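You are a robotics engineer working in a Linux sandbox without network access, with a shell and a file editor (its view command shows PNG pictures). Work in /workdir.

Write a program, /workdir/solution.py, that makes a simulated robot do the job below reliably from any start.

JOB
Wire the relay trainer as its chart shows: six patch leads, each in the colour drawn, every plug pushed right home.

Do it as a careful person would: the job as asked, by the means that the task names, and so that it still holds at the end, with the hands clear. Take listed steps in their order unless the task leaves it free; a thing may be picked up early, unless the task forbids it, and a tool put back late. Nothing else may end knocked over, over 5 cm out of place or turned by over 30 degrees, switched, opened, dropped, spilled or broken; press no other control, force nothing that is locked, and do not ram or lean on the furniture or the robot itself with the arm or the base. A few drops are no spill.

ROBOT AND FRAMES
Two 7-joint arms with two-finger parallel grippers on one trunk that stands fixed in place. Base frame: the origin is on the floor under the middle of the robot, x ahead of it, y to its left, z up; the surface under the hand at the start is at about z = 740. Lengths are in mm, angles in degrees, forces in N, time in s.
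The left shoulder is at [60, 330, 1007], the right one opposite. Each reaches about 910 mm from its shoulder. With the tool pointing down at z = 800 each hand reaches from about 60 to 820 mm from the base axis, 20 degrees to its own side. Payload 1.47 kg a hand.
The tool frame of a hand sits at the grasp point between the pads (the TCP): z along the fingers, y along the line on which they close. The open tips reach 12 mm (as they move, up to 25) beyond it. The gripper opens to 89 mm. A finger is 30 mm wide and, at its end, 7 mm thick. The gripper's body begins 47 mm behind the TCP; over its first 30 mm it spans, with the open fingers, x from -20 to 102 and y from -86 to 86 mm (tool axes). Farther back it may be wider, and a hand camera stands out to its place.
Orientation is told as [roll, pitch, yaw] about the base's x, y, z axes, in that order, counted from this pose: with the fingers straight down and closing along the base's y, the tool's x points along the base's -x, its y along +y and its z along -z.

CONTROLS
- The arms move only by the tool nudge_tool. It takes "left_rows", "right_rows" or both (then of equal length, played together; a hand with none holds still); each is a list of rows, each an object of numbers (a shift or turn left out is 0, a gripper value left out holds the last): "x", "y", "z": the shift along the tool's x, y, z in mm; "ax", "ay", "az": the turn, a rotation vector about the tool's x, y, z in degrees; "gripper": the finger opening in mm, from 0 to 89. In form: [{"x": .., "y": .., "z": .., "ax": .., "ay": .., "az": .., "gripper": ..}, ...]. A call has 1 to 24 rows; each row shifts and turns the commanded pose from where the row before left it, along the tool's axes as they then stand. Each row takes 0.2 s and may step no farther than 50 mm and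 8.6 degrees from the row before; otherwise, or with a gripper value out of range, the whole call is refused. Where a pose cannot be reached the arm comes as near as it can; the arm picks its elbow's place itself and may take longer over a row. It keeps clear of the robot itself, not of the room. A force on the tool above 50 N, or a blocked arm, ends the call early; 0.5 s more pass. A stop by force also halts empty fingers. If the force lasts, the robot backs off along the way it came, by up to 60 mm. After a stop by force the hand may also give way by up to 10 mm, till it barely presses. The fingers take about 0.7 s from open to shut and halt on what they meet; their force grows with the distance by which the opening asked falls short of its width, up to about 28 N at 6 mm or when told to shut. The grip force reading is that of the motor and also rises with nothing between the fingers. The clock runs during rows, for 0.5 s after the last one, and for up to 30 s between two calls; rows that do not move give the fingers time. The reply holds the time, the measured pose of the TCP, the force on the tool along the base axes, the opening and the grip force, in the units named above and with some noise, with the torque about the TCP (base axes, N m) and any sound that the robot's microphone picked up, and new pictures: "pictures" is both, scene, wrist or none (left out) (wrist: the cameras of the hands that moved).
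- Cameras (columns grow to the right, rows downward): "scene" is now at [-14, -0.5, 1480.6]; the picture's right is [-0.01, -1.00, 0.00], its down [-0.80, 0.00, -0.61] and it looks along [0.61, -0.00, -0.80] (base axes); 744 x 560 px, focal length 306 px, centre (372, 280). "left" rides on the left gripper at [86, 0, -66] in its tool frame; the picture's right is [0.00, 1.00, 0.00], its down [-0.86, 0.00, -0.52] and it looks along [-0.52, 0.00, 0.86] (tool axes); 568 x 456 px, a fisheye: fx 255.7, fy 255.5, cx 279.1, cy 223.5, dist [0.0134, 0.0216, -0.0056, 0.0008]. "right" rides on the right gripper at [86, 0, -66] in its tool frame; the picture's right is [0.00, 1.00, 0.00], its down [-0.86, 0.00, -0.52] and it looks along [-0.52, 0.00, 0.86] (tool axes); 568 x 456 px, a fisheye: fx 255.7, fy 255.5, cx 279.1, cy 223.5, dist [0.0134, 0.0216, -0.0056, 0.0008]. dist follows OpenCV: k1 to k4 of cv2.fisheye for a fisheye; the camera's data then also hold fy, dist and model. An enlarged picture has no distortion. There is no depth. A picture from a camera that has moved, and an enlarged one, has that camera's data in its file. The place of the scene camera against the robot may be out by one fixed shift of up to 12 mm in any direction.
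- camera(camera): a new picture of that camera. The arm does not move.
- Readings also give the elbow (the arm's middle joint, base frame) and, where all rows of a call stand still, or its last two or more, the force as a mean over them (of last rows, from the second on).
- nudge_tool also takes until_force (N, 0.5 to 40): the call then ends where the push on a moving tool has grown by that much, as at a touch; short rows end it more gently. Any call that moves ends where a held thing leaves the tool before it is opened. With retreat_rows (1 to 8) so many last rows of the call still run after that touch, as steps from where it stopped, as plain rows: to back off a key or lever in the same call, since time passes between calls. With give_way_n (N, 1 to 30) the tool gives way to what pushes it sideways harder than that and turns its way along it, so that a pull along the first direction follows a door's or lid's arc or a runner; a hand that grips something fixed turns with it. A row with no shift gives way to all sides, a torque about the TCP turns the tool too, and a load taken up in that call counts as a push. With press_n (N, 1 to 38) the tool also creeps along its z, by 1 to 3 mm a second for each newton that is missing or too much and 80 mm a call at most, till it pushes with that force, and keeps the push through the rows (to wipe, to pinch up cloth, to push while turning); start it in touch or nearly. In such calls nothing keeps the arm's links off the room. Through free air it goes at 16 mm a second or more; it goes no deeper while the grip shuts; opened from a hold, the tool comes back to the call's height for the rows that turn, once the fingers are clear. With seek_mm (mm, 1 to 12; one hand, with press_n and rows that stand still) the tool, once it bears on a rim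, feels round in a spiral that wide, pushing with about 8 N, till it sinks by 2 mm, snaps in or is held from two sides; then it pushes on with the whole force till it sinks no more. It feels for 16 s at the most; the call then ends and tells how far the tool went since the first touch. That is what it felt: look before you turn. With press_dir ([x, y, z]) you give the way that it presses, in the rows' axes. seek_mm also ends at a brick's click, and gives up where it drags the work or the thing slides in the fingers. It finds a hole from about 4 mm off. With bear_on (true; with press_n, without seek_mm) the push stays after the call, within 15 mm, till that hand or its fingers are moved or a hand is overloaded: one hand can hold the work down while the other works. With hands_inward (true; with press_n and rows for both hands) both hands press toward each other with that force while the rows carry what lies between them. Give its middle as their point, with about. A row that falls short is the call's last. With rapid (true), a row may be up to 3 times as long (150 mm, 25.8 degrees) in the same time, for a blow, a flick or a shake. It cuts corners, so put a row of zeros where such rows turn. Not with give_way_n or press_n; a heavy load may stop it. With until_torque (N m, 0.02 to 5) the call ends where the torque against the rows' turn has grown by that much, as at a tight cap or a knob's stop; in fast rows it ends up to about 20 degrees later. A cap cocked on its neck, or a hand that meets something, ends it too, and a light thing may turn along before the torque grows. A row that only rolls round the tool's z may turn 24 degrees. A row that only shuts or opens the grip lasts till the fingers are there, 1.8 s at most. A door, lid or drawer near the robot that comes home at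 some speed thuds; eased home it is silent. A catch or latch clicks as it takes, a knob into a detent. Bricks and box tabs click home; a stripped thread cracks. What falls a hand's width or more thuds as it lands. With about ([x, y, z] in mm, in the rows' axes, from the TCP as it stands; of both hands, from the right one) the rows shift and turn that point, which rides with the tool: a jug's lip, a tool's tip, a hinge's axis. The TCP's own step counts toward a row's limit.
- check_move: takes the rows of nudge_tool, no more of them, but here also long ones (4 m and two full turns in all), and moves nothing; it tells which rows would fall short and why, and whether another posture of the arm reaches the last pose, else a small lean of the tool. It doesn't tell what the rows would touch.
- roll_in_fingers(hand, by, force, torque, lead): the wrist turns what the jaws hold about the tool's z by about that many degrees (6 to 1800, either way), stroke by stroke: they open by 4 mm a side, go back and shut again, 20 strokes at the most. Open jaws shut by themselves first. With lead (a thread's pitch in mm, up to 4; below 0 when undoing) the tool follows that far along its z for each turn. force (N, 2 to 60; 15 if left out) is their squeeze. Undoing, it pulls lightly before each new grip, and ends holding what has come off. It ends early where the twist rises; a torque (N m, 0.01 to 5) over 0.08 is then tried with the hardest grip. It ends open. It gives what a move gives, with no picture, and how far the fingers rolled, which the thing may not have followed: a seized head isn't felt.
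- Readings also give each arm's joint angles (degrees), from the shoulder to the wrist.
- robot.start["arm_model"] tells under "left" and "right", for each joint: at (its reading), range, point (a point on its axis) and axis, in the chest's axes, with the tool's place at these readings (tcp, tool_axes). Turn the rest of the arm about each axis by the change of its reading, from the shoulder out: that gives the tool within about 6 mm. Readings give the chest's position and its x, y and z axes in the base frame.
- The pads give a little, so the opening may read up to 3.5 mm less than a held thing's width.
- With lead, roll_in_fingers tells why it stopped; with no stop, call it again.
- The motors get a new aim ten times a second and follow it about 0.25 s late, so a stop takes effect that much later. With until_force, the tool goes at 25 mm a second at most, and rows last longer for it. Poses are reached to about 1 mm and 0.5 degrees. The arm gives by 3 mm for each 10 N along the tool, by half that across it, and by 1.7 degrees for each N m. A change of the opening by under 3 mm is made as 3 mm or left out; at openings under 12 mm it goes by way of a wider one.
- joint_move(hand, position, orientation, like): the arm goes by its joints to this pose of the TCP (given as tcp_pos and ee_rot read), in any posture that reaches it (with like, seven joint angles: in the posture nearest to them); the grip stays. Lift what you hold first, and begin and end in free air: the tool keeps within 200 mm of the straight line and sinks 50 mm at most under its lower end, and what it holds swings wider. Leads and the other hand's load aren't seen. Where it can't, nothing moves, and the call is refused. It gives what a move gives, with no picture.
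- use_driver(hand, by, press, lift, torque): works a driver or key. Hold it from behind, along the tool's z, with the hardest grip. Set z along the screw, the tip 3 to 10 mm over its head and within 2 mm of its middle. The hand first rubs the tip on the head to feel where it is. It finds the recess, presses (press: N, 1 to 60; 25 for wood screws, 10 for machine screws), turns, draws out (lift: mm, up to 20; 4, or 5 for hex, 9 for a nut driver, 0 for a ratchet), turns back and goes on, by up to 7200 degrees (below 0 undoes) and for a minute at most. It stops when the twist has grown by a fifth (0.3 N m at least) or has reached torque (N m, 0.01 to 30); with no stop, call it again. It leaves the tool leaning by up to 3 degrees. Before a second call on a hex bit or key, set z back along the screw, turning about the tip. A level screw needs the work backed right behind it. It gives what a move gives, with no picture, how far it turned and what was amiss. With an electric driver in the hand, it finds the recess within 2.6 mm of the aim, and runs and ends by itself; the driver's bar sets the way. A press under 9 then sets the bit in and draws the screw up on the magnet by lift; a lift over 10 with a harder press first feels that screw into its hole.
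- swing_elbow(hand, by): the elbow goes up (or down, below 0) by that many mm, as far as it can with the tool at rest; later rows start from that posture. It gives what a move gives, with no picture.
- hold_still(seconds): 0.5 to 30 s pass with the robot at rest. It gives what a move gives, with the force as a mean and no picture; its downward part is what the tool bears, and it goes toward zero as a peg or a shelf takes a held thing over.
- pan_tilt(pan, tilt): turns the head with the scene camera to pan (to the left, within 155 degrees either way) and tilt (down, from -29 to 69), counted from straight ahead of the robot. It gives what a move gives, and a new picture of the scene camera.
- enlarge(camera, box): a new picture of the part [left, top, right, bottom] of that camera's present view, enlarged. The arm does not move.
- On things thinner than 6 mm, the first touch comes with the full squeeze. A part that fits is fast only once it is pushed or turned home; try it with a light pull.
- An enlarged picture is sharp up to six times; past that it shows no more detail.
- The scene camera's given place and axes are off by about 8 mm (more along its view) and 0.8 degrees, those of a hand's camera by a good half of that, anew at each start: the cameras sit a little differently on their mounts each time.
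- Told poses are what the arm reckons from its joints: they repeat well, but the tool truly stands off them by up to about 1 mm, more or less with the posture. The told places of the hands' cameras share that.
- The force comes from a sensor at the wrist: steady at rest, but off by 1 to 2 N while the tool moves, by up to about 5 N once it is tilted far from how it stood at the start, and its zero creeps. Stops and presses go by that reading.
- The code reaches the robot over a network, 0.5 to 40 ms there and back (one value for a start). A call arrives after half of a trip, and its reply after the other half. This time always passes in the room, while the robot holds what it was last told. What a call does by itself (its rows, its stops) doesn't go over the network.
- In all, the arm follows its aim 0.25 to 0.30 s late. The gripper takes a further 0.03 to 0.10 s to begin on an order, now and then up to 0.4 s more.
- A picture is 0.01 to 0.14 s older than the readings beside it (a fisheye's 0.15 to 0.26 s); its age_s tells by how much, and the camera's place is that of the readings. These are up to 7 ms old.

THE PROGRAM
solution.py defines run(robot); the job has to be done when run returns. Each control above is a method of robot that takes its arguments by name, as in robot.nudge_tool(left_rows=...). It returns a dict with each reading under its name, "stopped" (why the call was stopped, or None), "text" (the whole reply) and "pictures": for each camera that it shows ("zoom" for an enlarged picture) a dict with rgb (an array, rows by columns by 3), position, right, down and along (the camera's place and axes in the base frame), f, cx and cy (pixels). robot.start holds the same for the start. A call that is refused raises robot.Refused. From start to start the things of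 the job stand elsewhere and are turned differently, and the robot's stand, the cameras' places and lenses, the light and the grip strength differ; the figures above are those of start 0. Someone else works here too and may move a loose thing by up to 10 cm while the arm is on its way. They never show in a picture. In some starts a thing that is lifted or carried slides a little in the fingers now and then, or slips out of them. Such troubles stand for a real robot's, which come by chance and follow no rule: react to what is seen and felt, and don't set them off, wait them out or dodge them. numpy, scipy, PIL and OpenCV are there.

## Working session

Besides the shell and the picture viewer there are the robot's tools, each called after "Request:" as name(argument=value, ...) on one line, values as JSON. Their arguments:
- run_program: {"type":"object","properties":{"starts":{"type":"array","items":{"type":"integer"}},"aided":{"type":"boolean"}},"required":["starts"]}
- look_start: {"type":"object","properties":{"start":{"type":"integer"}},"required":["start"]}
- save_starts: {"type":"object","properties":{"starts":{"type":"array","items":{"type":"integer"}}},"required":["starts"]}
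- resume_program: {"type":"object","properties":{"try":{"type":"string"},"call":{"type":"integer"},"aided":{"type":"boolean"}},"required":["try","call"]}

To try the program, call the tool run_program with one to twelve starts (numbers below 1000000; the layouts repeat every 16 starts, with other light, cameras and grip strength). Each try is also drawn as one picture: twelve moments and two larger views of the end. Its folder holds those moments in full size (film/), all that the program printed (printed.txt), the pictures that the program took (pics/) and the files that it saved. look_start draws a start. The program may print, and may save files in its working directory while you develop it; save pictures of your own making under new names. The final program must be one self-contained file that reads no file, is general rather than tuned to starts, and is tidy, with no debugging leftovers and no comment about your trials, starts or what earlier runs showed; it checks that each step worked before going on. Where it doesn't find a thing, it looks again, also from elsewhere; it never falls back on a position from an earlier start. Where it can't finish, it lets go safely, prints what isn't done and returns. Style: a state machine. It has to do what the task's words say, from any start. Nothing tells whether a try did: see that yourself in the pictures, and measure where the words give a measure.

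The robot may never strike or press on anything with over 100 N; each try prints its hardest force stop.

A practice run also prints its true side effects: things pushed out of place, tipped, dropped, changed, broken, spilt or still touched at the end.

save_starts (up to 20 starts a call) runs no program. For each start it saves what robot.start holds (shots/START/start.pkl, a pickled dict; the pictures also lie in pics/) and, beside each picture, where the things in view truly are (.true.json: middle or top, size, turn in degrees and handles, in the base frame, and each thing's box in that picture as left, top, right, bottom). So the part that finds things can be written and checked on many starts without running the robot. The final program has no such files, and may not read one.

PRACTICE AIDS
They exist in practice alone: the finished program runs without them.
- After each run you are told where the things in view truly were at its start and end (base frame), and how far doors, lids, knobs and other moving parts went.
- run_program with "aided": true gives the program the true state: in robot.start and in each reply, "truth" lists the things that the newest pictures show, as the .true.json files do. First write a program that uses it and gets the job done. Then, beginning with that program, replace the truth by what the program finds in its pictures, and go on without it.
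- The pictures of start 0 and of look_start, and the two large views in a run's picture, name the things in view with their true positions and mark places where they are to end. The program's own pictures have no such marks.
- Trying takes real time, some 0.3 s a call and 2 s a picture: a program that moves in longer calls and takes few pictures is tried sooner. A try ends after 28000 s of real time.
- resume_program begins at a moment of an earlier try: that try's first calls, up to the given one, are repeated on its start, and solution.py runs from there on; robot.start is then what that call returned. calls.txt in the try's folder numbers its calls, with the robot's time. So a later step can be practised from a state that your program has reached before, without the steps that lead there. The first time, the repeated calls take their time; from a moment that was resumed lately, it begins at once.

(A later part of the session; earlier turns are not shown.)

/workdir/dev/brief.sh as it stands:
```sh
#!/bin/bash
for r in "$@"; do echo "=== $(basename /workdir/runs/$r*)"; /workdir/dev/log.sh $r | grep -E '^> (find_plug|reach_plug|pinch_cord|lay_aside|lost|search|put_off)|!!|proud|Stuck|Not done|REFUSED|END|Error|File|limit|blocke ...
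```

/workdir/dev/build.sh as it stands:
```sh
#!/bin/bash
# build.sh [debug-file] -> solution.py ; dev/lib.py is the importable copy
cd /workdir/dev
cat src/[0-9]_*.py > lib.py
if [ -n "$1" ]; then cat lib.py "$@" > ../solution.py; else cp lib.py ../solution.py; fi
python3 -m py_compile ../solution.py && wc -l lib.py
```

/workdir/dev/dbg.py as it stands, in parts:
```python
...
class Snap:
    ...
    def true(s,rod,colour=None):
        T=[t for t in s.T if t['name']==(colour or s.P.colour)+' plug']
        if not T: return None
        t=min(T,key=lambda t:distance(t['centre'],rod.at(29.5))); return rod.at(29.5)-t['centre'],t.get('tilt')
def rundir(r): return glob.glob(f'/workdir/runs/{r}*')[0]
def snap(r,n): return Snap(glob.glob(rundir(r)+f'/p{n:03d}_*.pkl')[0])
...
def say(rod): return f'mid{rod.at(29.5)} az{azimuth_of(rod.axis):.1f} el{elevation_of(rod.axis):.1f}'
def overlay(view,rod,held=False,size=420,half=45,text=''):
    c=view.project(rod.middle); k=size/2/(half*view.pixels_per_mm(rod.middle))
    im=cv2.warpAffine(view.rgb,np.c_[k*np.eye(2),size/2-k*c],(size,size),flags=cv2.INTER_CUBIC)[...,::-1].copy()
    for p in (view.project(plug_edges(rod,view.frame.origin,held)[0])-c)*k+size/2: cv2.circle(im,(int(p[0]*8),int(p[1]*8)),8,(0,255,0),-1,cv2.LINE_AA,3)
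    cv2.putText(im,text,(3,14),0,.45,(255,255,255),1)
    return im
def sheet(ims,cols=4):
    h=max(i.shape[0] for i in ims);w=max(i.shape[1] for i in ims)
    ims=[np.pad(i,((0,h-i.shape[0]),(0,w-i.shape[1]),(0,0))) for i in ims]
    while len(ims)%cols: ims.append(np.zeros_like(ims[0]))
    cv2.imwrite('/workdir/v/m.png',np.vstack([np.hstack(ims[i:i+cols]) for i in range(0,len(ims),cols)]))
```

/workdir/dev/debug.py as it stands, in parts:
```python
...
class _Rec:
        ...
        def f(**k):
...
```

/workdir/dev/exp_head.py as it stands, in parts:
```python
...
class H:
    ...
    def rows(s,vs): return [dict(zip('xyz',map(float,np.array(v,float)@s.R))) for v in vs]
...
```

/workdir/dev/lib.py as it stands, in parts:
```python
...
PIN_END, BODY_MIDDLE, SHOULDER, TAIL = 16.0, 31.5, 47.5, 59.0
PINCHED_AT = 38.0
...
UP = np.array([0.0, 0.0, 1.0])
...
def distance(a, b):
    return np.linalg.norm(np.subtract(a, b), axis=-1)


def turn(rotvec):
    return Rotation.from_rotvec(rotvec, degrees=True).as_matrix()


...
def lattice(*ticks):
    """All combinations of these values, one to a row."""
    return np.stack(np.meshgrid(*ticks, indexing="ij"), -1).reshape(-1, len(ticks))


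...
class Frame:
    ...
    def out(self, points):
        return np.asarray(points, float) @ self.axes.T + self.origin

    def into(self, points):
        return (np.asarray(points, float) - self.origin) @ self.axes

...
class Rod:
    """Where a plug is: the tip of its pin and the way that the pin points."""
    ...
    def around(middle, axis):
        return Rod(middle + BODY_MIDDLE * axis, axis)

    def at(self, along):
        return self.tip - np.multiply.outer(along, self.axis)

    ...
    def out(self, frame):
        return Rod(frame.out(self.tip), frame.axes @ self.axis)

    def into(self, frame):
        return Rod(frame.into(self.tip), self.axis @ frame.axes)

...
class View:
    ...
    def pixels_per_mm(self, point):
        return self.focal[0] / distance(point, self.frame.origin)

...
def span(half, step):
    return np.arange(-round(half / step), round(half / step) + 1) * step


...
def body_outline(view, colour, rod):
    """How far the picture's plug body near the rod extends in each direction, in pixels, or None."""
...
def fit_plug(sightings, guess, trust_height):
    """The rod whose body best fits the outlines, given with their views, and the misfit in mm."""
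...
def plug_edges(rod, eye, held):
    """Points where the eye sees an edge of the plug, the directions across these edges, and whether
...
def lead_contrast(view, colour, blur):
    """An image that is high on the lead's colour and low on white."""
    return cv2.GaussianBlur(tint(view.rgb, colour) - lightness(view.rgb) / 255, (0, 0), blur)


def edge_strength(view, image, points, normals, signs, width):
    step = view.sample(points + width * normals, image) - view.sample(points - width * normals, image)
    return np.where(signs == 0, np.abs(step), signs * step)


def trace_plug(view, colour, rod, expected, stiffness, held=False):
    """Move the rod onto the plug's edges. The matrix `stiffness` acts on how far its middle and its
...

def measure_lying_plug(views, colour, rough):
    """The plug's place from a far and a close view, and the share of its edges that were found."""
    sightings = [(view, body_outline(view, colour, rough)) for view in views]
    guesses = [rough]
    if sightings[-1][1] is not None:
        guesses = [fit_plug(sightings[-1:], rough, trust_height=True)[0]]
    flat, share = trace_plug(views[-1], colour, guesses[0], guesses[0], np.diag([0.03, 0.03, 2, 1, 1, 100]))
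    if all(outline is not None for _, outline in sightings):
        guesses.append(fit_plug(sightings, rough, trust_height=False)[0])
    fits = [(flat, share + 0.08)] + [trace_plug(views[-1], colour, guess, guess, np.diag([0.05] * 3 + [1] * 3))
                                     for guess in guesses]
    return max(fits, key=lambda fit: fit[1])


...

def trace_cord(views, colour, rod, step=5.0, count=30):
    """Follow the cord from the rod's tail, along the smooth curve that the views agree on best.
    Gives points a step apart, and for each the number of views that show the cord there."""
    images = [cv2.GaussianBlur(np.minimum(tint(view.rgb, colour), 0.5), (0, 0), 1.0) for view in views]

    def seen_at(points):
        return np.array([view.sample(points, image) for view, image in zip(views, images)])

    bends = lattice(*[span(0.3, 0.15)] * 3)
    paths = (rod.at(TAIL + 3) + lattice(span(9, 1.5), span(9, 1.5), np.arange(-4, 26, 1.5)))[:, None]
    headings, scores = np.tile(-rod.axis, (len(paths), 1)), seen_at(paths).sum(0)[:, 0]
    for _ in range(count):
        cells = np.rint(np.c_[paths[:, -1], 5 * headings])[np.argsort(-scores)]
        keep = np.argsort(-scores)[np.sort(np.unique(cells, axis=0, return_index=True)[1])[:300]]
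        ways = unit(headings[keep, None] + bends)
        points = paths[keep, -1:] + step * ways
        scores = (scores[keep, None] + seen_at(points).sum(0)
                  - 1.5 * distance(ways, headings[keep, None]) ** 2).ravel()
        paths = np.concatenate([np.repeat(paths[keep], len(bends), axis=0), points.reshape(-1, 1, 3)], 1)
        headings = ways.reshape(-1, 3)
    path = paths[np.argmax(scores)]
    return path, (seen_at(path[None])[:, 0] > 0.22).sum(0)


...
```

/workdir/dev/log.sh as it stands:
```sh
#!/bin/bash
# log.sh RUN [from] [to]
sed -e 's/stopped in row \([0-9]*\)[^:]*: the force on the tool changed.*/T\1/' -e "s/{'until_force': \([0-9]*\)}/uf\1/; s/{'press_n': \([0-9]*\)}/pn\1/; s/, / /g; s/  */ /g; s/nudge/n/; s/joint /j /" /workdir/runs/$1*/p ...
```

View /workdir/start0/pics/000_scene.png

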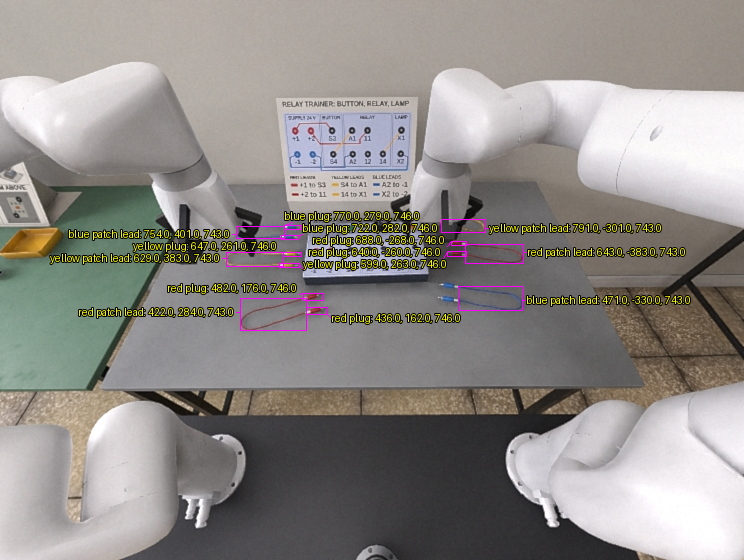

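```bash
cd /workdir; ls runs; ls runs/015_start0* | head -20; dev/brief.sh 015_start0 | head -80
```

```text
002_start0
003_start0
004_start0
005_start0
006_start2
007_start0
008_start0
009_start0
010_start0
011_start0
012_start0
013_start0
014_start0
015_start0
015_start1
015_start5
016_start5
calls.txt
film
film.png
p003_find_trainer.pkl
p005_calibrate.pkl
p007_calibrate.pkl
p009_calibrate.pkl
p011_calibrate.pkl
p015_calibrate.pkl
p017_calibrate.pkl
p019_calibrate.pkl
p021_calibrate.pkl
p024_read_chart.pkl
p025_read_chart.pkl
p026_read_chart.pkl
p027_find_leads.pkl
p028_find_leads.pkl
p029_find_leads.pkl
p031_reach_plug.pkl
p033_pinch_plug.pkl
=== 015_start0
> reach_plug ('red' '+1' 'mid[434.7 162.4 746.8] az-73 el0')
 Style(lean=20 roll=0 skew=0 flip=False) depth 6.5 over 0
 #38 joint_move REFUSED it found no way there; nothing moved [502.5 193.4 850.1] [ 40.7 6.7 -5.9 149.6 63.9 -19.8 26.3]
 proud -0.4 home True
> find_plug ('red' 'S3' 'mid[480.9 176.5 746.8] az-72 el-0')
> reach_plug ('red' 'S3' 'mid[481.1 171.4 746.8] az-138 el-0')
 Style(lean=20 roll=6 skew=0 flip=False) depth 4.6 over 0
 proud -0.4 home True
> reach_plug ('red' '11' 'mid[ 639.8 -259.4 746.8] az80 el-0')
 Style(lean=20 roll=0 skew=0 flip=False) depth 6.5 over 0
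 proud -0.3 home True
> find_plug ('red' '+2' 'mid[ 687.5 -267.1 746.8] az79 el-0')
> reach_plug ('red' '+2' 'mid[ 743.3 -232.8 746.8] az-28 el-0')
 Style(lean=20 roll=0 skew=0 flip=False) depth 6.5 over 0
 proud -0.2 home True
> reach_plug ('yellow' 'X1' 'mid[ 810.6 -178.8 746.8] az70 el0')
 Style(lean=20 roll=0 skew=-15 flip=False) depth 6.5 over 0
 proud -0.1 home True
> find_plug ('yellow' '14' 'mid[ 857. -195.5 746.8] az68 el-0')
 !! setback 0 a yellow plug is not to be found
> search_plug 
> find_plug ('yellow' '14' 'mid[ 858.5 -195.3 746.8] az1 el-0')
 !! setback 1 a yellow plug is not to be found
> search_plug 
> find_plug ('yellow' '14' 'mid[ 858.5 -195.4 746.8] az2 el-0')
> reach_plug ('yellow' '14' 'mid[ 857.3 -195.5 746.8] az1 el0')
 Style(lean=26 roll=0 skew=30 flip=False) depth 6.5 over 0
 #229 joint_move REFUSED it found no way there; nothing moved [ 598. -135.5 957.7] [ 36.4 9.4 -1.1 130.2 71. -21.5 -2.7]
 !! setback 2 the bore of socket 14 cannot be found
 proud -0.1 home True
> reach_plug ('yellow' 'S4' 'mid[597.8 264.7 746.8] az-94 el0')
 Style(lean=20 roll=0 skew=0 flip=False) depth 6.5 over 0
 #282 joint_move REFUSED it found no way there; nothing moved [533.1 147.7 883.2] [ 32.4 10.6 -5.7 154.6 13.5 -37.5 37.4]
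 proud 11.0 home False
> find_plug ('yellow' 'A1' 'mid[649.3 262.3 746.8] az-91 el-0')
> reach_plug ('yellow' 'A1' 'mid[678.2 240.7 746.8] az9 el-0')
 Style(lean=20 roll=0 skew=-15 flip=False) depth 6.5 over 0
 !! setback 0 a yellow plug cannot be picked up
> find_plug ('yellow' 'A1' 'mid[680.1 240.2 746.8] az9 el0')
> reach_plug ('yellow' 'A1' 'mid[677.5 240.2 746.8] az9 el-0')
 Style(lean=20 roll=-6 skew=0 flip=False) depth 4.6 over 0
 proud -0.5 home True
> reach_plug ('blue' '-1' 'mid[721.5 282.8 746.8] az-93 el0')
 Style(lean=20 roll=0 skew=0 flip=False) depth 6.5 over 0
 proud -0.6 home True
> find_plug ('blue' 'A2' 'mid[769.7 278.8 746.8] az-93 el-0')
> reach_plug ('blue' 'A2' 'mid[779.9 260.1 746.8] az-3 el-0')
 Style(lean=20 roll=-6 skew=0 flip=False) depth 4.6 over 0
 #397 joint_move REFUSED it found no way there; nothing moved [515.5 104.2 913.5] [ 54.1 14.9 -3.4 141. 69. -42.9 22. ]
 proud 0.4 home True
> reach_plug ('blue' 'X2' 'mid[ 468.8 -206.5 746.8] az80 el-0')
 Style(lean=20 roll=0 skew=0 flip=False) depth 6.5 over 0
 #425 joint_move REFUSED it found no way there; nothing moved [ 493.4 -191.8 849.9] [ 44.3 6.8 -8.3 142.2 94.4 -16. -6.9]
 proud -0.2 home True
> find_plug ('blue' '-2' 'mid[ 516. -214.8 746.8] az78 el-0')
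> reach_plug ('blue' '-2' 'mid[ 536.4 -168.5 746.8] az-164 el0')
 Style(lean=-24 roll=0 skew=40 flip=False) depth 6.5 over 0
 !! setback 0 a blue plug cannot be picked up
> find_plug ('blue' '-2' 'mid[ 534.1 -168. 746.8] az-174 el0')
> reach_plug ('blue' '-2' 'mid[ 534.5 -167.4 746.8] az-170 el-0')
 Style(lean=-24 roll=0 skew=40 flip=False) depth 6.5 over 0
 !! setback 1 a blue plug cannot be picked up
> find_plug ('blue' '-2' 'mid[ 533.7 -168.4 746.8] az-172 el0')
> reach_plug ('blue' '-2' 'mid[ 539.3 -170.5 746.8] az-2 el-0')
 Style(lean=-24 roll=0 skew=40 flip=False) depth 6.5 over 0
> pinch_cord ('blue' '-2' 'mid[ 539.3 -170.5 746.8] az-2 el-0')
 !! setback 2 a blue plug cannot be got at
 Style(lean=-24 roll=0 skew=40 flip=False) depth 6.5 over 0
> find_plug ('blue' '-2' 'mid[ 539.3 -170.5 746.8] az-2 el-0')
> reach_plug ('blue' '-2' 'mid[ 535.3 -168. 746.8] az-170 el0')
 Style(lean=-24 roll=0 skew=40 flip=False) depth 6.5 over 0
 !! setback 3 a blue plug cannot be picked up
> find_plug ('blue' '-2' 'mid[ 533.5 -168. 746.8] az-173 el-0')
> reach_plug ('blue' '-2' 'mid[ 535.6 -166.9 746.8] az-166 el-0')
 Style(lean=-36 roll=0 skew=40 flip=False) depth 6.5 over 0
 #503 n r t727 [518.3 -175.7 775.9] F[-0.7 -0.4 5.6] w15.6 stopped in row 1 (right hand): the force on the tool passed its limit at 50 N (the reading
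 !! setback 4 a blue plug cannot be picked up
> find_plug ('blue' '-2' 'mid[ 535.3 -170. 745.9] az-170 el-5')
> reach_plug ('blue' '-2' 'mid[ 529.9 -166.8 746.8] az-178 el-0')
```

```bash
cd /workdir; dev/log.sh 015_start0 25 130
```

```text
 Style(lean=20 roll=0 skew=0 flip=False) depth 6.5 over 0
 truth [436.0 162.0 746.0] 90 est-truth [-1. -0.2 0.8]
> pinch_plug ('red' '+1' 'mid[435. 161.8 746.8] az-73 el-0')
 #32 n l t50 [432.1 172.9 787.9] F[0.1 0.2 0.5] w21.4 
 measure_lying_plug mid[436.6 161.4 746.7] az-72 el-0 share 1.04
 #34 n l t51 [432.8 171.8 786.2] F[0.5 0.3 0.5] w21.4 
 #35 n l t53 [433.1 172.1 768.9] F[0.3 0.5 0.7] w21.4 uf3 T7
 #36 n l t55 [433.1 172.1 768.8] F[0.3 0.1 0.4] w12.9 
 #37 n l t56 [433.5 172.7 838.9] F[0.8 0.9 -0.3] w12.9 
 truth [436.0 162.0 746.0] 90 est-truth [ 0.6 -0.6 0.7]
> carry 
 #38 joint_move REFUSED it found no way there; nothing moved [502.5 193.4 850.1] [ 40.7 6.7 -5.9 149.6 63.9 -19.8 26.3]
 #39 n l t60 [502.1 193.9 850.7] F[0.5 0.9 0.6] w12.9 
 #40 j l t62 [572.0 214.5 860.9] F[0.6 1.3 1.3] w12.9 [26 35 0 146 28 -71 1] 0 
> aim 
 measure_held_plug mid[-3.7 -0.2 24.8] az180 el19 share 0.91
 held [-31.6 0. 34.5] [-0.944 0.007 0.329] now mid[594. 215.4 849. ] az-133 el-89 target [624.2 173.6 785.8]
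 truth [594.0 215.0 850.0] 0 est-truth [ 0. 0.4 -1. ]
> start_plug 
 #43 n l t65 [601.7 178.4 834.1] F[0.4 1.3 1.3] w12.9 d-6.9 
 #44 n l t67 [601.6 177.8 826.2] F[0.8 1.4 1.7] w12.9 d0.8 uf3 T7
 #45 n l t68 [602.6 172.9 829.8] F[1.0 1.4 1.3] w12.9 d-3.6 
 #46 n l t70 [602.1 173.7 825.8] F[0.6 1.8 1.5] w12.9 d0.4 uf3 T5
 #47 n l t71 [600.1 172.0 829.5] F[0.6 1.5 1.3] w12.9 d-3.3 
 #48 n l t72 [599.7 171.7 826.2] F[0.7 1.5 1.5] w12.9 d0.0 uf3 T5
 #49 n l t73 [605.4 172.6 829.8] F[0.6 1.4 1.2] w12.9 d-3.6 
 #50 n l t74 [605.0 172.8 825.9] F[0.7 1.3 1.9] w12.9 d0.3 uf3 T4
 #51 n l t75 [600.5 175.6 829.9] F[0.9 1.2 1.2] w12.9 d-3.7 
 #52 n l t77 [601.5 175.3 820.7] F[1.1 1.3 1.9] w12.9 d5.3 uf3 T6
 #53 n l t79 [601.0 175.3 815.2] F[-0.6 1.7 6.2] w12.9 d10.8 pn9 
> seat_plug 
 #54 n l t81 [601.0 175.3 815.1] F[0.6 1.2 1.3] w23.8 
 #55 n l t82 [613.4 175.4 846.6] F[0.6 1.3 1.1] w23.8 
 #56 n l t83 [613.6 176.1 849.3] F[0.4 1.2 0.8] w23.8 
 #57 n l t84 [613.7 176.3 849.2] F[0.4 1.6 1.2] w5.5 
 #58 n l t88 [613.5 175.8 835.5] F[-0.3 1.5 37.4] w5.9 pn38 ['heard: snap'] 
 proud -0.4 home True
 #59 n l t89 [613.0 176.0 835.9] F[0.8 1.5 3.9] w5.9 pn2 
 #60 n l t91 [612.5 176.3 834.9] F[0.5 1.3 1.4] w24.2 
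 #61 n l t93 [576.1 175.8 903.9] F[0.6 1.5 1.1] w24.2 
> choose 
> find_plug ('red' 'S3' 'mid[480.9 176.5 746.8] az-72 el-0')
 #62 j l t96 [388.9 199.2 905.1] F[0.2 0.2 0.0] w24.2 [22 -24 1 154 -5 41 27] 0 
 truth [481.0 171.0 747.0] 90 est-truth [ 0.1 0.4 -0.2]
> reach_plug ('red' 'S3' 'mid[481.1 171.4 746.8] az-138 el-0')
 #64 j l t99 [486.2 182.4 854.5] F[-0.2 -0.1 -0.2] w24.2 [17 11 -7 124 25 56 36] 3 
 Style(lean=20 roll=6 skew=0 flip=False) depth 4.6 over 0
 truth [481.0 171.0 747.0] 90 est-truth [-1.1 -0.1 -0.2]
> pinch_plug ('red' 'S3' 'mid[479.9 170.9 746.8] az-138 el-0')
 #66 n l t101 [484.7 180.7 789.6] F[-0.2 0.0 -0.2] w20.7 
 measure_lying_plug mid[480.5 170.4 746.8] az-138 el-0 share 0.99
 #68 n l t102 [486.1 180.9 787.7] F[-0.3 0.0 0.1] w20.7 
 #69 n l t104 [487.7 179.8 770.3] F[-0.3 0.1 0.6] w20.7 uf3 T7
 #70 n l t106 [487.7 179.8 770.2] F[-0.1 0.1 0.0] w12.9 
 #71 n l t107 [488.0 180.7 840.5] F[-0.1 -0.1 -0.4] w12.9 
 truth [481.0 171.0 747.0] 90 est-truth [-0.5 -0.6 -0.2]
> carry 
 #72 j l t109 [529.9 145.3 850.8] F[0.5 1.1 0.3] w12.9 [45 7 -19 145 22 -2 28] 0 
 #73 j l t112 [572.3 108.7 861.5] F[1.1 1.4 1.0] w12.9 [42 39 1 133 47 -65 -6] 0 
> aim 
 measure_held_plug mid[-2.3 -0.3 26. ] az179 el19 share 0.89
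 held [-30.2 0.1 35.7] [-0.944 0.011 0.329] now mid[596. 109.6 850.5] az-120 el-89 target [627.2 69.3 785.8]
 truth [597.0 110.0 851.0] 1 est-truth [-1. -0.4 -0.5]
> start_plug 
 #76 n l t115 [603.4 73.6 833.2] F[0.5 1.5 1.3] w12.9 d-7.0 
 #77 n l t117 [603.3 74.0 825.9] F[0.6 1.4 1.5] w12.9 d0.1 uf3 T6
 #78 n l t118 [603.5 68.2 829.1] F[0.4 1.7 1.0] w12.9 d-3.2 
 #79 n l t119 [603.4 68.5 825.2] F[0.3 1.7 1.7] w12.9 d0.7 uf3 T5
 #80 n l t120 [601.1 67.4 829.6] F[1.0 1.4 1.1] w12.9 d-3.7 
 #81 n l t122 [601.0 67.6 826.2] F[0.6 1.5 1.8] w12.9 d-0.3 uf3 T5
 #82 n l t122 [606.4 68.6 828.9] F[0.7 1.6 1.2] w12.9 d-3.0 
 #83 n l t124 [606.2 68.9 826.1] F[0.5 1.4 1.7] w12.9 d-0.2 uf3 T4
 #84 n l t125 [601.7 70.0 829.6] F[0.8 1.3 1.0] w12.9 d-3.7 
 #85 n l t127 [602.6 70.0 820.2] F[1.5 0.8 1.2] w12.9 d5.7 uf3 T6
 #86 n l t129 [602.5 70.1 814.8] F[-1.1 2.1 7.3] w12.9 d11.0 pn9 
> seat_plug 
 #87 n l t130 [602.5 70.1 814.7] F[0.6 1.4 1.4] w23.8 
 #88 n l t132 [616.2 70.7 844.8] F[0.0 0.4 -1.6] w23.8 
 #89 n l t132 [616.2 71.2 848.4] F[-0.1 0.5 -1.9] w23.8 
 #90 n l t134 [617.7 71.7 849.5] F[1.3 1.8 1.1] w5.5 
 #91 n l t137 [617.0 70.9 835.7] F[-2.1 1.5 37.8] w5.9 pn38 ['heard: snap'] 
 proud -0.4 home True
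 #92 n l t139 [616.4 71.3 836.2] F[2.9 -0.2 3.2] w5.9 pn2 
 #93 n l t141 [615.7 71.6 834.8] F[0.5 1.3 1.3] w24.2 
 #94 n l t143 [579.4 70.2 903.7] F[0.6 1.1 1.1] w24.2 
> choose 
> reach_plug ('red' '11' 'mid[ 639.8 -259.4 746.8] az80 el-0')
 #95 j l t146 [479.9 334.9 951.4] F[0.9 1.0 0.9] w24.2 [-3 -26 8 162 39 5 -36] 1 
 #96 j l t148 [380.4 599.6 999.4] F[-0.2 0.0 0.0] w24.2 [-39 -11 -1 123 0 68 -40] 2 
 #97 j r t152 [637.4 -271.2 852.8] F[0.3 0.0 -0.1] w88.9 [3 26 -4 103 28 50 82] 1 
 Style(lean=20 roll=0 skew=0 flip=False) depth 6.5 over 0
 truth [640.0 -260.0 746.0] 90 est-truth [0.2 1.9 0.8]
> pinch_plug ('red' '11' 'mid[ 640.2 -258.1 746.8] az80 el-0')
 #99 n r t154 [638.1 -268.7 787.9] F[-0.1 0.0 -0.1] w21.4 
 measure_lying_plug mid[ 640. -258.5 746.8] az80 el-0 share 0.95
 #101 n r t155 [638.3 -268.7 786.1] F[0.1 0.0 -0.3] w21.4 
 #102 n r t157 [638.5 -269.3 769.0] F[0.2 0.0 0.5] w21.4 uf3 T7
 #103 n r t158 [638.4 -269.3 769.1] F[0.0 0.0 0.2] w12.9 
 #104 n r t160 [637.1 -269.8 839.6] F[0.1 0.2 -0.4] w12.9 
 truth [640.0 -260.0 746.0] 90 est-truth [0. 1.5 0.8]
> carry 
 #105 j r t162 [607.7 -172.6 850.7] F[0.5 -0.2 0.1] w12.9 [28 18 -6 133 36 -6 38] 2 
 #106 j r t164 [579.2 -75.4 861.7] F[1.4 -0.5 0.0] w12.9 [44 40 1 129 46 -63 -9] 0 
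> aim 
 measure_held_plug mid[-5.5 0.3 25.1] az-179 el19 share 0.86
 held [-33.4 0. 34.5] [-0.948 -0.01 0.319] now mid[601. -75.2 848.1] az161 el-89 target [628.1 -27.3 785.8]
```

```bash
cd /workdir; cat > dev/pecks.py <<'EOF'
import re,sys,glob,numpy as np
np.set_printoptions(precision=1,suppress=True)
for r in sys.argv[1:]:
  for d in sorted(glob.glob(f'/workdir/runs/{r}*')):
    L=open(d+'/printed.txt').read().split('\n'); print(d[-14:])
    i=0
    while i<len(L):
        if L[i].startswith('> start_plug'):
            aim=[l for l in L[max(0,i-4):i] if 'target' in l]
            j=i+1; rows=[]
            while not L[j].startswith('>'):
                m=re.match(r'\s+#\d+ nudge (.) t\d+ \[([^\]]*)\].* d(-?[\d.]+) (.*)',L[j])
                if m: rows.append((m[1],np.array(list(map(float,m[2].split(',')))),float(m[3]),m[4]))
                j+=1
            pk=[x for x in rows if 'until' in x[3]][1:]; pr=[x for x in rows if 'press' in x[3]]
            if pk and pr: print('  ',rows[0][0],aim[-1].split('target')[1] if aim else '','n',len(pk),'final-first',(pr[-1][1]-pk[0][1])[:2],'touch',[x for x in rows if 'until' in x[3]][0][2],'depths',[x[2] for x in pr])
            else: print('   none',len(pk))
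            i=j
        else: i+=1
EOF
python3 dev/pecks.py 015
```

```text
uns/015_start0
   l  [624.2 173.6 785.8] n 4 final-first [-1.1  1.6] touch 0.8 depths [10.8]
   l  [627.2  69.3 785.8] n 4 final-first [-0.9  1.6] touch 0.1 depths [11.0]
   r  [628.1 -27.3 785.8] n 5 final-first [ 0.9 -2.4] touch 2.6 depths [8.4]
   r  [622.2 133.1 785.8] n 5 final-first [ 2.4 -1.9] touch 3.5 depths [10.0]
   r  [ 631.8 -123.5  785.8] n 7 final-first [-1.7 -1.7] touch 2.7 depths [7.8]
   none 9
   r  [567.5 -75.6 785.8] n 1 final-first [1.  0.2] touch 0.1 depths [6.1]
   l  [565.7  67.5 785.8] n 4 final-first [-1.5  1.8] touch 0.8 depths [6.4]
   l  [627.6  12.6 785.8] n 1 final-first [-0.5  0.3] touch 0.4 depths [11.2]
   l  [561.  172.9 785.8] n 6 final-first [1.3 1.2] touch -0.5 depths [6.4]
   l  [565.4  11.8 785.8] n 1 final-first [-0.2  0. ] touch 0.3 depths [10.4]
   r  [ 569.8 -125.   785.8] n 7 final-first [-1.6 -2.8] touch 2.4 depths [11.5]
uns/015_start1
   l  [578.5  73.  785.8] n 1 final-first [0.1 0.6] touch -0.9 depths [7.5]
   l  [579.5 -31.8 785.8] n 1 final-first [-0.3  0. ] touch -3.8 depths [12.6]
   r  [ 579.5 -132.1  785.8] n 1 final-first [0.  0.4] touch 1.3 depths [11.2]
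   r  [576.8  28.8 785.8] n 1 final-first [0.6 0. ] touch -1.9 depths [11.9]
   r  [ 581.7 -227.3  785.8] n 1 final-first [-0.3  0.3] touch 1.5 depths [11.5]
   r  [ 518.1 -177.4  785.8] n 1 final-first [-0.8  0.2] touch 1.8 depths [13.0]
   l  [518.3 -33.6 785.8] n 2 final-first [-1.7  0.2] touch 0.2 depths [9.8]
   l  [579.1 -86.9 785.8] n 1 final-first [ 0.1 -0.2] touch 0.1 depths [11.5]
   l  [512.1  69.2 785.8] n 4 final-first [-1.   0.8] touch -1.3 depths [10.5]
   l  [513.2 -90.5 785.8] n 1 final-first [-0.3 -0.2] touch -3.6 depths [9.6]
   r  [ 511.8 -230.1  785.8] n 1 final-first [-0.9 -0.2] touch 1.6 depths [12.4]
   r  [509.3  26.6 785.8] n 1 final-first [0.5 0.2] touch 5.2 depths [11.4]
uns/015_start5
   l  [644.2   4.3 785.2] n 4 final-first [-0.5  3. ] touch 0.2 depths [5.8]
   l  [656.  -97.5 785.2] n 1 final-first [ 0.6 -0.1] touch 0.6 depths [10.7]
   r  [ 666.3 -192.4  785.2] n 7 final-first [-2.  -2.5] touch 2.9 depths [11.8]
   r  [647.9 -35.8 785.2] n 1 final-first [0.3 0.3] touch 3.6 depths [8.7]
   l  [ 595.5 -106.1  785.2] n 4 final-first [-1.6  2.3] touch -0.1 depths [10.5]
   l  [ 664.  -152.3  785.2] n 2 final-first [-2.3 -2.1] touch -0.7 depths [11.8]
   l  [584.7  -4.4 785.2] n 4 final-first [-1.3  3. ] touch -2.5 depths [11.0]
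   l  [ 603.6 -164.2  785.2] n 2 final-first [-0.6  1. ] touch -0.8 depths [9.5]
   r  [ 618.6 -296.8  785.2] n 7 final-first [-0.4 -2. ] touch 2.0 depths [6.6]
   r  [585.6 -43.5 785.2] n 1 final-first [-0.3 -0.7] touch 3.2 depths [8.3]
```

View /workdir/runs/015_start1/film.png

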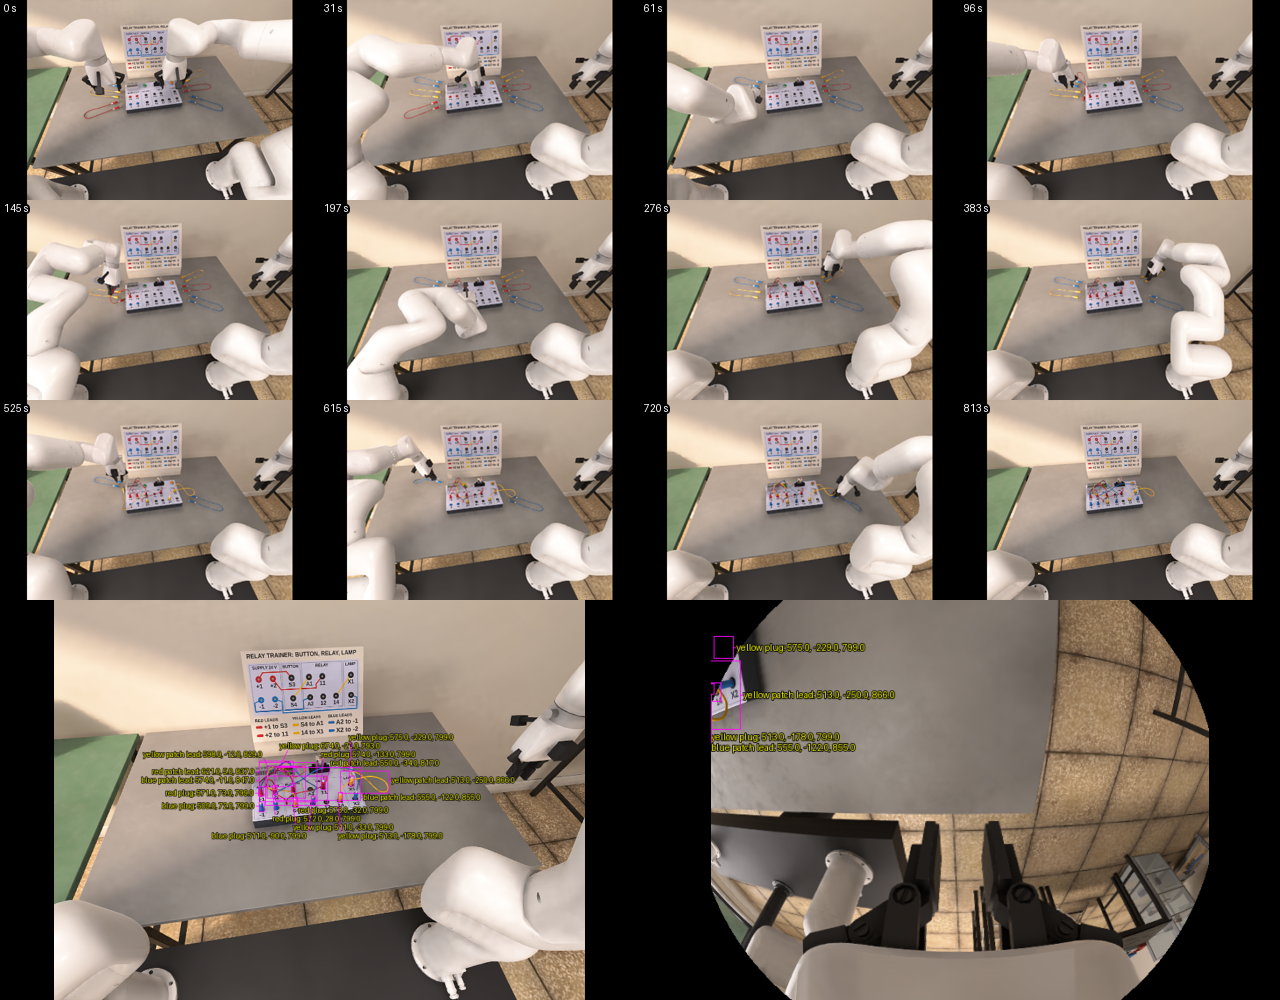

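```bash
cd /workdir; dev/log.sh 015_start5 | sed -n '36,72p'; cat runs/016_start5/printed.txt | cut -c1-200; sed -n 48,62p runs/015_start5/calls.txt | cut -c1-120
```

```text
 #37 j l t59 [592.3 55.6 859.9] F[0.3 0.4 -0.1] w12.8 [44 42 0 125 46 -61 -10] 0 
> aim 
 measure_held_plug mid[-2.3 1.8 24.7] az-180 el19 share 0.90
 held [-30.2 1.8 34.4] [-0.945 -0.001 0.328] now mid[614.6 52.6 849.2] az173 el-89 target [644.2 4.3 785.2]
 truth [614.0 53.0 850.0] 1 est-truth [ 0.6 -0.4 -0.8]
> start_plug 
 #40 n l t62 [622.1 12.2 833.1] F[0.3 0.5 0.2] w12.8 d-7.7 
 #41 n l t64 [622.1 12.2 824.9] F[-0.2 0.2 0.5] w12.8 d0.2 uf3 T6
 #42 n l t65 [622.2 7.0 829.1] F[-0.1 0.2 0.0] w12.8 d-4.2 
 #43 n l t66 [621.8 7.3 825.4] F[-0.3 0.7 1.0] w12.8 d-0.5 uf3 T5
 #44 n l t67 [618.4 7.7 828.3] F[0.1 0.3 0.0] w12.8 d-3.5 
 #45 n l t68 [619.2 7.6 825.2] F[0.3 0.2 0.5] w12.8 d-0.4 uf3 T4
 #46 n l t70 [624.7 7.2 828.6] F[0.0 0.4 0.1] w12.8 d-3.8 
 #47 n l t71 [624.1 7.1 825.5] F[0.2 0.2 1.1] w12.8 d-0.7 uf3 T4
 #48 n l t72 [620.9 9.7 827.9] F[0.2 0.3 0.1] w12.8 d-3.1 
 #49 n l t74 [621.4 10.1 820.8] F[0.9 0.4 0.7] w12.8 d4.2 uf3 T6
 #50 n l t76 [621.3 10.3 819.1] F[-1.1 0.8 8.9] w12.8 d5.8 pn9 
> seat_plug 
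 #51 n l t77 [621.3 10.3 819.0] F[-0.2 0.3 0.5] w23.5 
 #52 n l t78 [634.2 7.9 848.2] F[-0.1 0.1 0.3] w23.5 
 #53 n l t79 [634.4 8.1 853.4] F[0.2 0.5 0.0] w23.5 
 #54 n l t80 [634.4 8.0 853.5] F[0.3 0.9 0.2] w5.7 
 #55 n l t84 [631.5 10.0 815.9] F[-4.5 2.4 29.9] w12.8 pn38 ['heard: snap'] 
 proud -19.7 home True
 #56 n l t86 [631.4 10.0 815.9] F[1.6 -0.4 3.2] w12.8 pn2 
 #57 n l t87 [631.0 10.8 813.8] F[-0.2 0.5 0.3] w24.4 
 #58 n l t89 [594.6 12.7 882.5] F[0.1 0.1 0.0] w24.4 
> choose 
> find_plug ('red' 'S3' 'mid[623.8 131.2 746.2] az-74 el-0')
 #59 j l t90 [523.0 50.7 917.4] F[-0.1 0.1 0.5] w24.4 [36 13 8 147 32 -41 3] 0 
 #60 j l t92 [571.5 87.2 893.5] F[0.0 0.1 0.3] w24.4 [3 12 22 140 2 -15 15] 0 
 #61 j l t94 [548.3 162.8 905.3] F[0.3 -0.1 -0.4] w24.4 [20 6 0 123 -6 41 24] 0 
 truth [633.0 90.0 749.0] 75 est-truth [ 2. -1.2 -2.8]
> reach_plug ('red' 'S3' 'mid[635. 88.8 746.2] az150 el-0')
 #63 j l t97 [636.5 88.5 849.6] F[-0.1 0.3 -0.2] w24.4 [22 36 1 85 -1 58 -7] 0 
 Style(lean=0 roll=0 skew=0 flip=False) depth 6.5 over 0
 truth [633.0 90.0 749.0] 75 est-truth [-1.2 1.7 -2.8]
start [621.4  10.2 819.5] [ -0.8  71.6 176.3] F [-1.1  0.8  8.9] T [ 0.01 -0.07  0.04] w 12.8 [] 
    [([643.0, 8.0, 810.0], 1)]
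p9 [621.4  10.2 819.4] [ -0.7  71.6 176.4] F [0.8 0.6 8.3] T [-0.02 -0.12 -0.01] w 12.8 [] 
p12 [621.2  10.4 814.1] [ -0.8  71.7 176.3] F [-1.5  1.5 11. ] T [ 0.   -0.13 -0.01] w 12.8 [] 
p15 [620.9  10.3 813.4] [ -0.2  72.2 176.8] F [-1.   0.9 14.5] T [-0.03 -0.23 -0.02] w 12.8 [] 
p18 [620.8  10.5 812.6] [  0.1  72.6 177.1] F [-0.5  1.1 17.4] T [-0.04 -0.28 -0.05] w 12.8 [] 
    [([643.0, 9.0, 803.0], 0)]
48 71.7 s nudge_tool
49 73.6 s nudge_tool
50 75.5 s nudge_tool
51 77.1 s nudge_tool
52 78.4 s nudge_tool
53 79.2 s nudge_tool
54 80.5 s nudge_tool
55 83.9 s nudge_tool
56 85.6 s nudge_tool
57 86.8 s nudge_tool
58 88.9 s nudge_tool
59 90.3 s joint_move
60 91.8 s joint_move
61 93.7 s joint_move
62 93.7 s camera
```

```bash
cd /workdir/dev; ./build.sh debug.py; ls ../runs/015_start5/p4[345]*; ./log.sh 015_start5 | grep -n -B3 -A3 -E "share 0.(25|41)"; cat > e8.py <<'EOF'
from dbg import *
ims=[]
for a,b in ((439,441),(446,448)):
    try: f=snap('015_start5',a)
    except Exception as e: print(a,e); continue
    c=snap('015_start5',b)
    rod,share=measure_lying_plug([f.view,c.view],c.P.colour,c.P.rod)
    print(say(c.P.rod),'->',say(rod),share,c.true(rod))
    ims+=[overlay(f.view,c.P.rod,text='far'),overlay(c.view,c.P.rod,text='rough'),overlay(c.view,rod,text='fit')]
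sheet(ims,3)
EOF
python3 e8.py
```

```text
1751 lib.py
../runs/015_start5/p439_reach_plug.pkl
../runs/015_start5/p441_pinch_plug.pkl
../runs/015_start5/p444_find_plug.pkl
../runs/015_start5/p446_reach_plug.pkl
../runs/015_start5/p448_pinch_plug.pkl
../runs/015_start5/p451_find_plug.pkl
../runs/015_start5/p453_pinch_cord.pkl
../runs/015_start5/p455_pinch_cord.pkl
../runs/015_start5/p457_pinch_cord.pkl
../runs/015_start5/p459_pinch_cord.pkl
576- truth [600.0 -161.0 799.0] 1 est-truth [ -25.3 -264. -52.8]
577-> pinch_plug ('blue' 'X2' 'mid[ 574.7 -425. 746.2] az90 el-0')
578- #440 n r t597 [574.9 -436.5 787.5] F[-0.4 -0.5 -0.5] w20.8 
579: measure_lying_plug mid[ 575.8 -423.4 743.5] az91 el-28 share 0.25
580- #442 n r t598 [577.0 -436.3 853.1] F[-1.0 -1.0 -0.3] w20.8 
581- !! setback 0 a blue plug cannot be picked up
582- truth [600.0 -161.0 799.0] 1 est-truth [ -25.3 -264. -52.8]
--
589- truth [600.0 -161.0 799.0] 1 est-truth [ -25.4 -264. -52.8]
590-> pinch_plug ('blue' 'X2' 'mid[ 574.6 -425. 746.2] az91 el-0')
591- #447 n r t605 [574.5 -435.3 786.9] F[-0.8 -1.1 -0.4] w20.8 
592: measure_lying_plug mid[ 575.6 -426.1 748.3] az89 el-22 share 0.41
593- #449 n r t606 [574.4 -435.4 852.3] F[-0.6 -0.9 -0.5] w20.8 
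594- !! setback 1 a blue plug cannot be picked up
595- truth [600.0 -161.0 799.0] 1 est-truth [ -25.4 -264. -52.8]
mid[ 574.72 -424.98  746.22] az89.8 el-0.0 -> mid[ 575.8  -423.42  743.51] az91.2 el-27.7 0.25263157894736843 (array([ -24.2 , -262.42,  -55.49]), 1)
mid[ 574.63 -424.99  746.22] az90.5 el-0.0 -> mid[ 575.58 -426.14  748.28] az88.8 el-21.9 0.41414141414141414 (array([ -24.42, -265.14,  -50.72]), 1)
```

View /workdir/v/m.png

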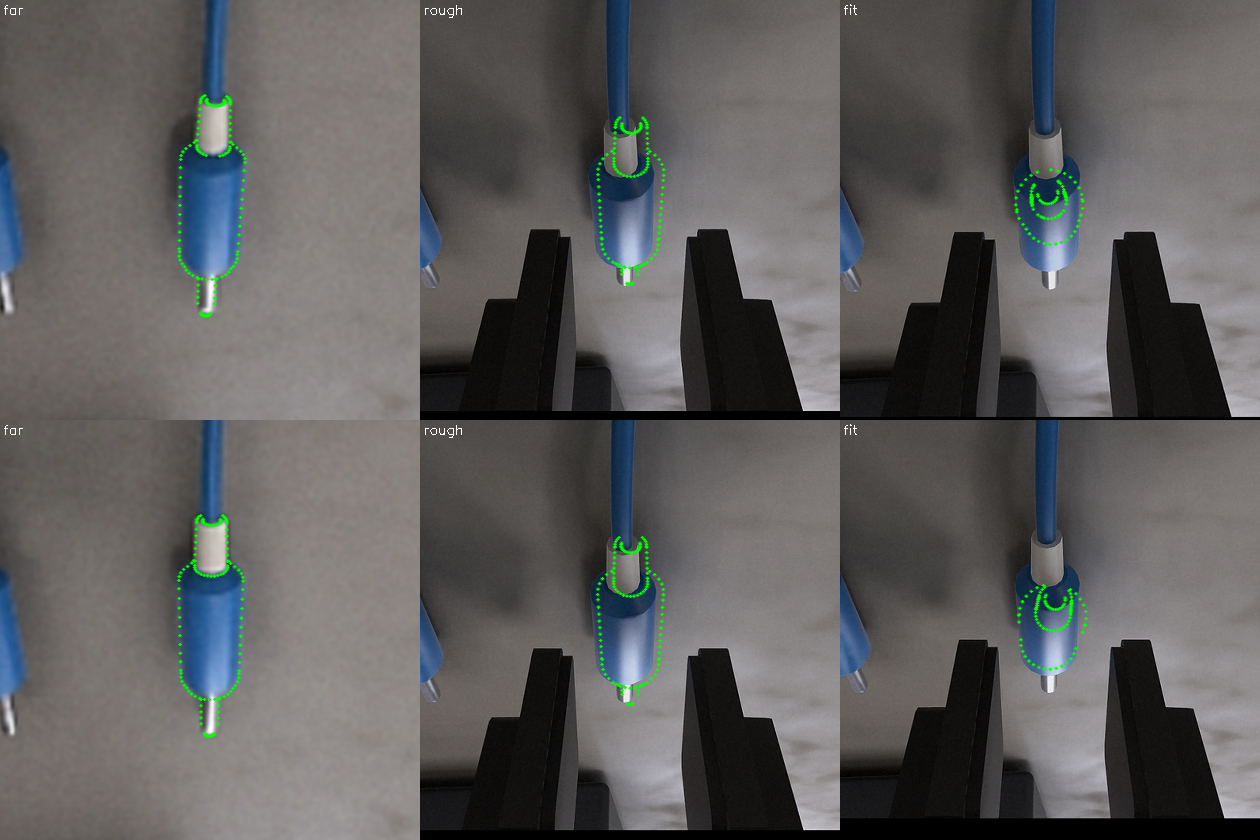

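```bash
cd /workdir/dev; cp -r src src_015; python3 - <<'EOF'
import re
p='src/2_plugs.py'; s=open(p).read()
a=s.index('def measure_lying_plug'); b=s.index('def trace_cord')
s=s[:a]+'''def likely_plugs(view, colour, guesses, held=False):
    """Guesses are a rod, moves to try with it and a penalty for each. Gives each rod after the move
    with which it best fits the picture's edges, the best rod first."""
    image = lead_contrast(view, colour, 0.3 * view.pixels_per_mm(guesses[0][0].middle))
    found = []
    for rod, moves, penalties in guesses:
        points, normals, signs = plug_edges(rod, view.frame.origin, held)
        strength = edge_strength(view, image, points + moves[:, None], normals, signs, 0.45)
        score = np.clip(strength, -0.1, 0.3).mean(1) - penalties
        found.append((score.max(), Rod(rod.tip + moves[score.argmax()], rod.axis)))
    return [rod for _, rod in sorted(found, key=lambda item: -item[0])]


def measure_lying_plug(far, close, colour, rough):
    """The plug's place from two views, and the share of its edges that were found."""
    moves = lattice(span(9, 0.9), span(9, 0.9), [0])
    guesses = likely_plugs(close, colour, [(Rod.around(rough.middle, turn(UP * angle) @ rough.axis), moves, 0)
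                                           for angle in span(12, 3.0)])[:1]
    flat, share = trace_plug(close, colour, guesses[0], guesses[0], np.diag([0.03, 0.03, 2, 1, 1, 100]))
    sightings = [(view, body_outline(view, colour, rough)) for view in (far, close)]
    if all(outline is not None for _, outline in sightings):
        guesses.append(fit_plug(sightings, rough, trust_height=False)[0])
    fits = [(flat, share + 0.08)] + [trace_plug(close, colour, guess, guess, np.diag([0.05] * 3 + [1] * 3))
                                     for guess in guesses]
    return max(fits, key=lambda fit: fit[1])


def measure_held_plug(view, colour, tool, expected):
    """How the plug sits between the fingers, in the tool's frame, and the share of its edges found.
    It may have turned about the pinch and slid, more readily along itself than across."""
    expected, closing = expected.out(tool), tool.axes[:, 1]
    shifts = lattice(span(16, 0.8), span(8, 0.8), span(1.6, 0.8))
    guesses = []
    for pitch in span(42, 3.0):
        axis = turn(closing * pitch) @ expected.axis
        guesses.append((Rod(expected.at(PINCHED_AT) + PINCHED_AT * axis, axis),
                        shifts @ [axis, np.cross(axis, closing), closing],
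                        np.abs(shifts) @ [0.0006, 0.002, 0] + 0.0003 * abs(pitch)))
    fits = []
    for rod in likely_plugs(view, colour, guesses, held=True)[:3]:
        across = np.cross(rod.axis, closing)
        stiffness = np.array([np.r_[0.4 * across, 0.4 * (BODY_MIDDLE - PINCHED_AT) * across],
                              np.r_[0.05 * rod.axis, 0, 0, 0], np.r_[0, 0, 0, across], np.r_[0, 0, 0, 30 * closing]])
        fits.append(trace_plug(view, colour, rod, expected, stiffness, held=True))
    rod, share = max(fits, key=lambda fit: fit[1])
    return rod.into(tool), share


'''+s[b:]
open(p,'w').write(s)
EOF
./build.sh debug.py; cat > e8.py <<'EOF'
from dbg import *
import lib, importlib.util
spec=importlib.util.spec_from_file_location('old','/workdir/dev/sol_015.py'); old=importlib.util.module_from_spec(spec); sys.modules['old']=old; spec.loader.exec_module(old)
import io,contextlib
for r in sys.argv[1:]:
    fs=sorted(glob.glob(rundir(r)+'/p*.pkl'))
    for i,f in enumerate(fs):
        if 'pinch_plug' in f:
            c=Snap(f); far=Snap(fs[i-1]); t=time.time()
            rod,share=measure_lying_plug(far.view,c.view,c.P.colour,c.P.rod); t=time.time()-t
            with contextlib.redirect_stdout(io.StringIO()): o,os_=old.measure_lying_plug([far.view,c.view],c.P.colour,c.P.rod)
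            d=distance(rod.middle,o.middle)
            if d>0.5 or share<0.85: print(f[-30:],say(rod),round(share,2),'| old',say(o),round(os_,2),c.true(rod),round(t,1))
EOF
python3 e8.py 015_start0 015_start1 015_start5
```

```text
1760 lib.py
015_start0/p173_pinch_plug.pkl mid[ 811.1 -177.   747.8] az69.2 el0.6 0.84 | old mid[ 811.8 -176.2  746.8] az68.7 el-0.0 0.82 (array([0.1, 3. , 1.8]), 90) 0.4
015_start0/p312_pinch_plug.pkl mid[678.3 240.2 748.2] az8.5 el-0.2 0.92 | old mid[680.1 240.2 746.8] az9.0 el0.0 0.93 (array([-0.7,  1.2,  1.2]), 90) 0.4
015_start0/p463_pinch_plug.pkl mid[ 534.6 -168.9  746.7] az-169.4 el-0.0 0.5 | old mid[ 534.7 -169.4  746.7] az-177.3 el-0.0 0.42 (array([ -32.4, -181.9,  -53.3]), 1) 0.4
015_start0/p471_pinch_plug.pkl mid[ 534.6 -169.5  745.6] az-166.9 el-8.3 0.5 | old mid[ 536.2 -165.2  758.2] az-162.1 el-28.5 0.49 (array([ -32.4, -182.5,  -54.4]), 1) 0.4
015_start0/p491_pinch_plug.pkl mid[ 536.7 -164.4  761.5] az-160.8 el-31.5 0.49 | old mid[ 536.7 -164.4  761.5] az-160.8 el-31.5 0.49 (array([ -30.3, -177.4,  -38.5]), 1) 0.4
015_start0/p500_pinch_plug.pkl mid[ 535.1 -170.2  746.7] az-170.0 el-0.0 0.88 | old mid[ 535.3 -170.   745.9] az-169.8 el-5.4 0.86 (array([ -31.9, -183.2,  -53.3]), 1) 0.4
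015_start0/p535_pinch_plug.pkl mid[ 531.7 -165.9  750.4] az-168.7 el-12.6 0.5 | old mid[ 530.8 -167.5  745.5] az178.8 el29.5 0.41 (array([ -36.3, -177.9,  -49.6]), 0) 0.4
015_start1/p222_pinch_plug.pkl mid[ 496.1 -298.6  746.7] az-53.9 el-0.0 0.54 | old mid[ 496.1 -298.6  746.8] az-53.9 el-0.0 0.54 (array([1.1, 0.4, 0.7]), 90) 0.3
015_start1/p436_pinch_plug.pkl mid[771.3 138.7 749.1] az-2.4 el0.5 0.83 | old mid[770.9 138.7 749.3] az-2.4 el0.3 0.83 (array([ 3.3, -1.3,  2.1]), 90) 0.4
015_start5/p342_pinch_plug.pkl mid[738.8 112.9 746.2] az27.2 el-0.1 0.82 | old mid[738.8 112.9 746.2] az27.2 el-0.2 0.83 (array([-2.2,  0.9,  0.2]), 90) 0.4
015_start5/p373_pinch_plug.pkl mid[775.1 118.6 744.1] az-94.1 el-0.0 0.93 | old mid[774.8 121.3 746.1] az-93.5 el-0.2 0.93 (array([ 1.1, -1.4, -1.9]), 90) 0.4
015_start5/p441_pinch_plug.pkl mid[ 576.3 -424.6  746.2] az90.7 el0.0 0.98 | old mid[ 575.8 -423.4  743.5] az91.2 el-27.7 0.25 (array([ -23.7, -263.6,  -52.8]), 1) 0.4
015_start5/p448_pinch_plug.pkl mid[ 576.  -425.4  746.1] az90.7 el-0.2 0.95 | old mid[ 575.6 -426.1  748.3] az88.8 el-21.9 0.41 (array([ -24. , -264.4,  -52.9]), 1) 0.5
015_start5/p505_pinch_plug.pkl mid[ 616.2 -392.4  748.5] az-131.2 el-19.7 0.79 | old mid[ 616.2 -392.4  748.5] az-131.2 el-19.7 0.79 (array([-1.8, -0.4, -2.5]), 70) 0.4
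```

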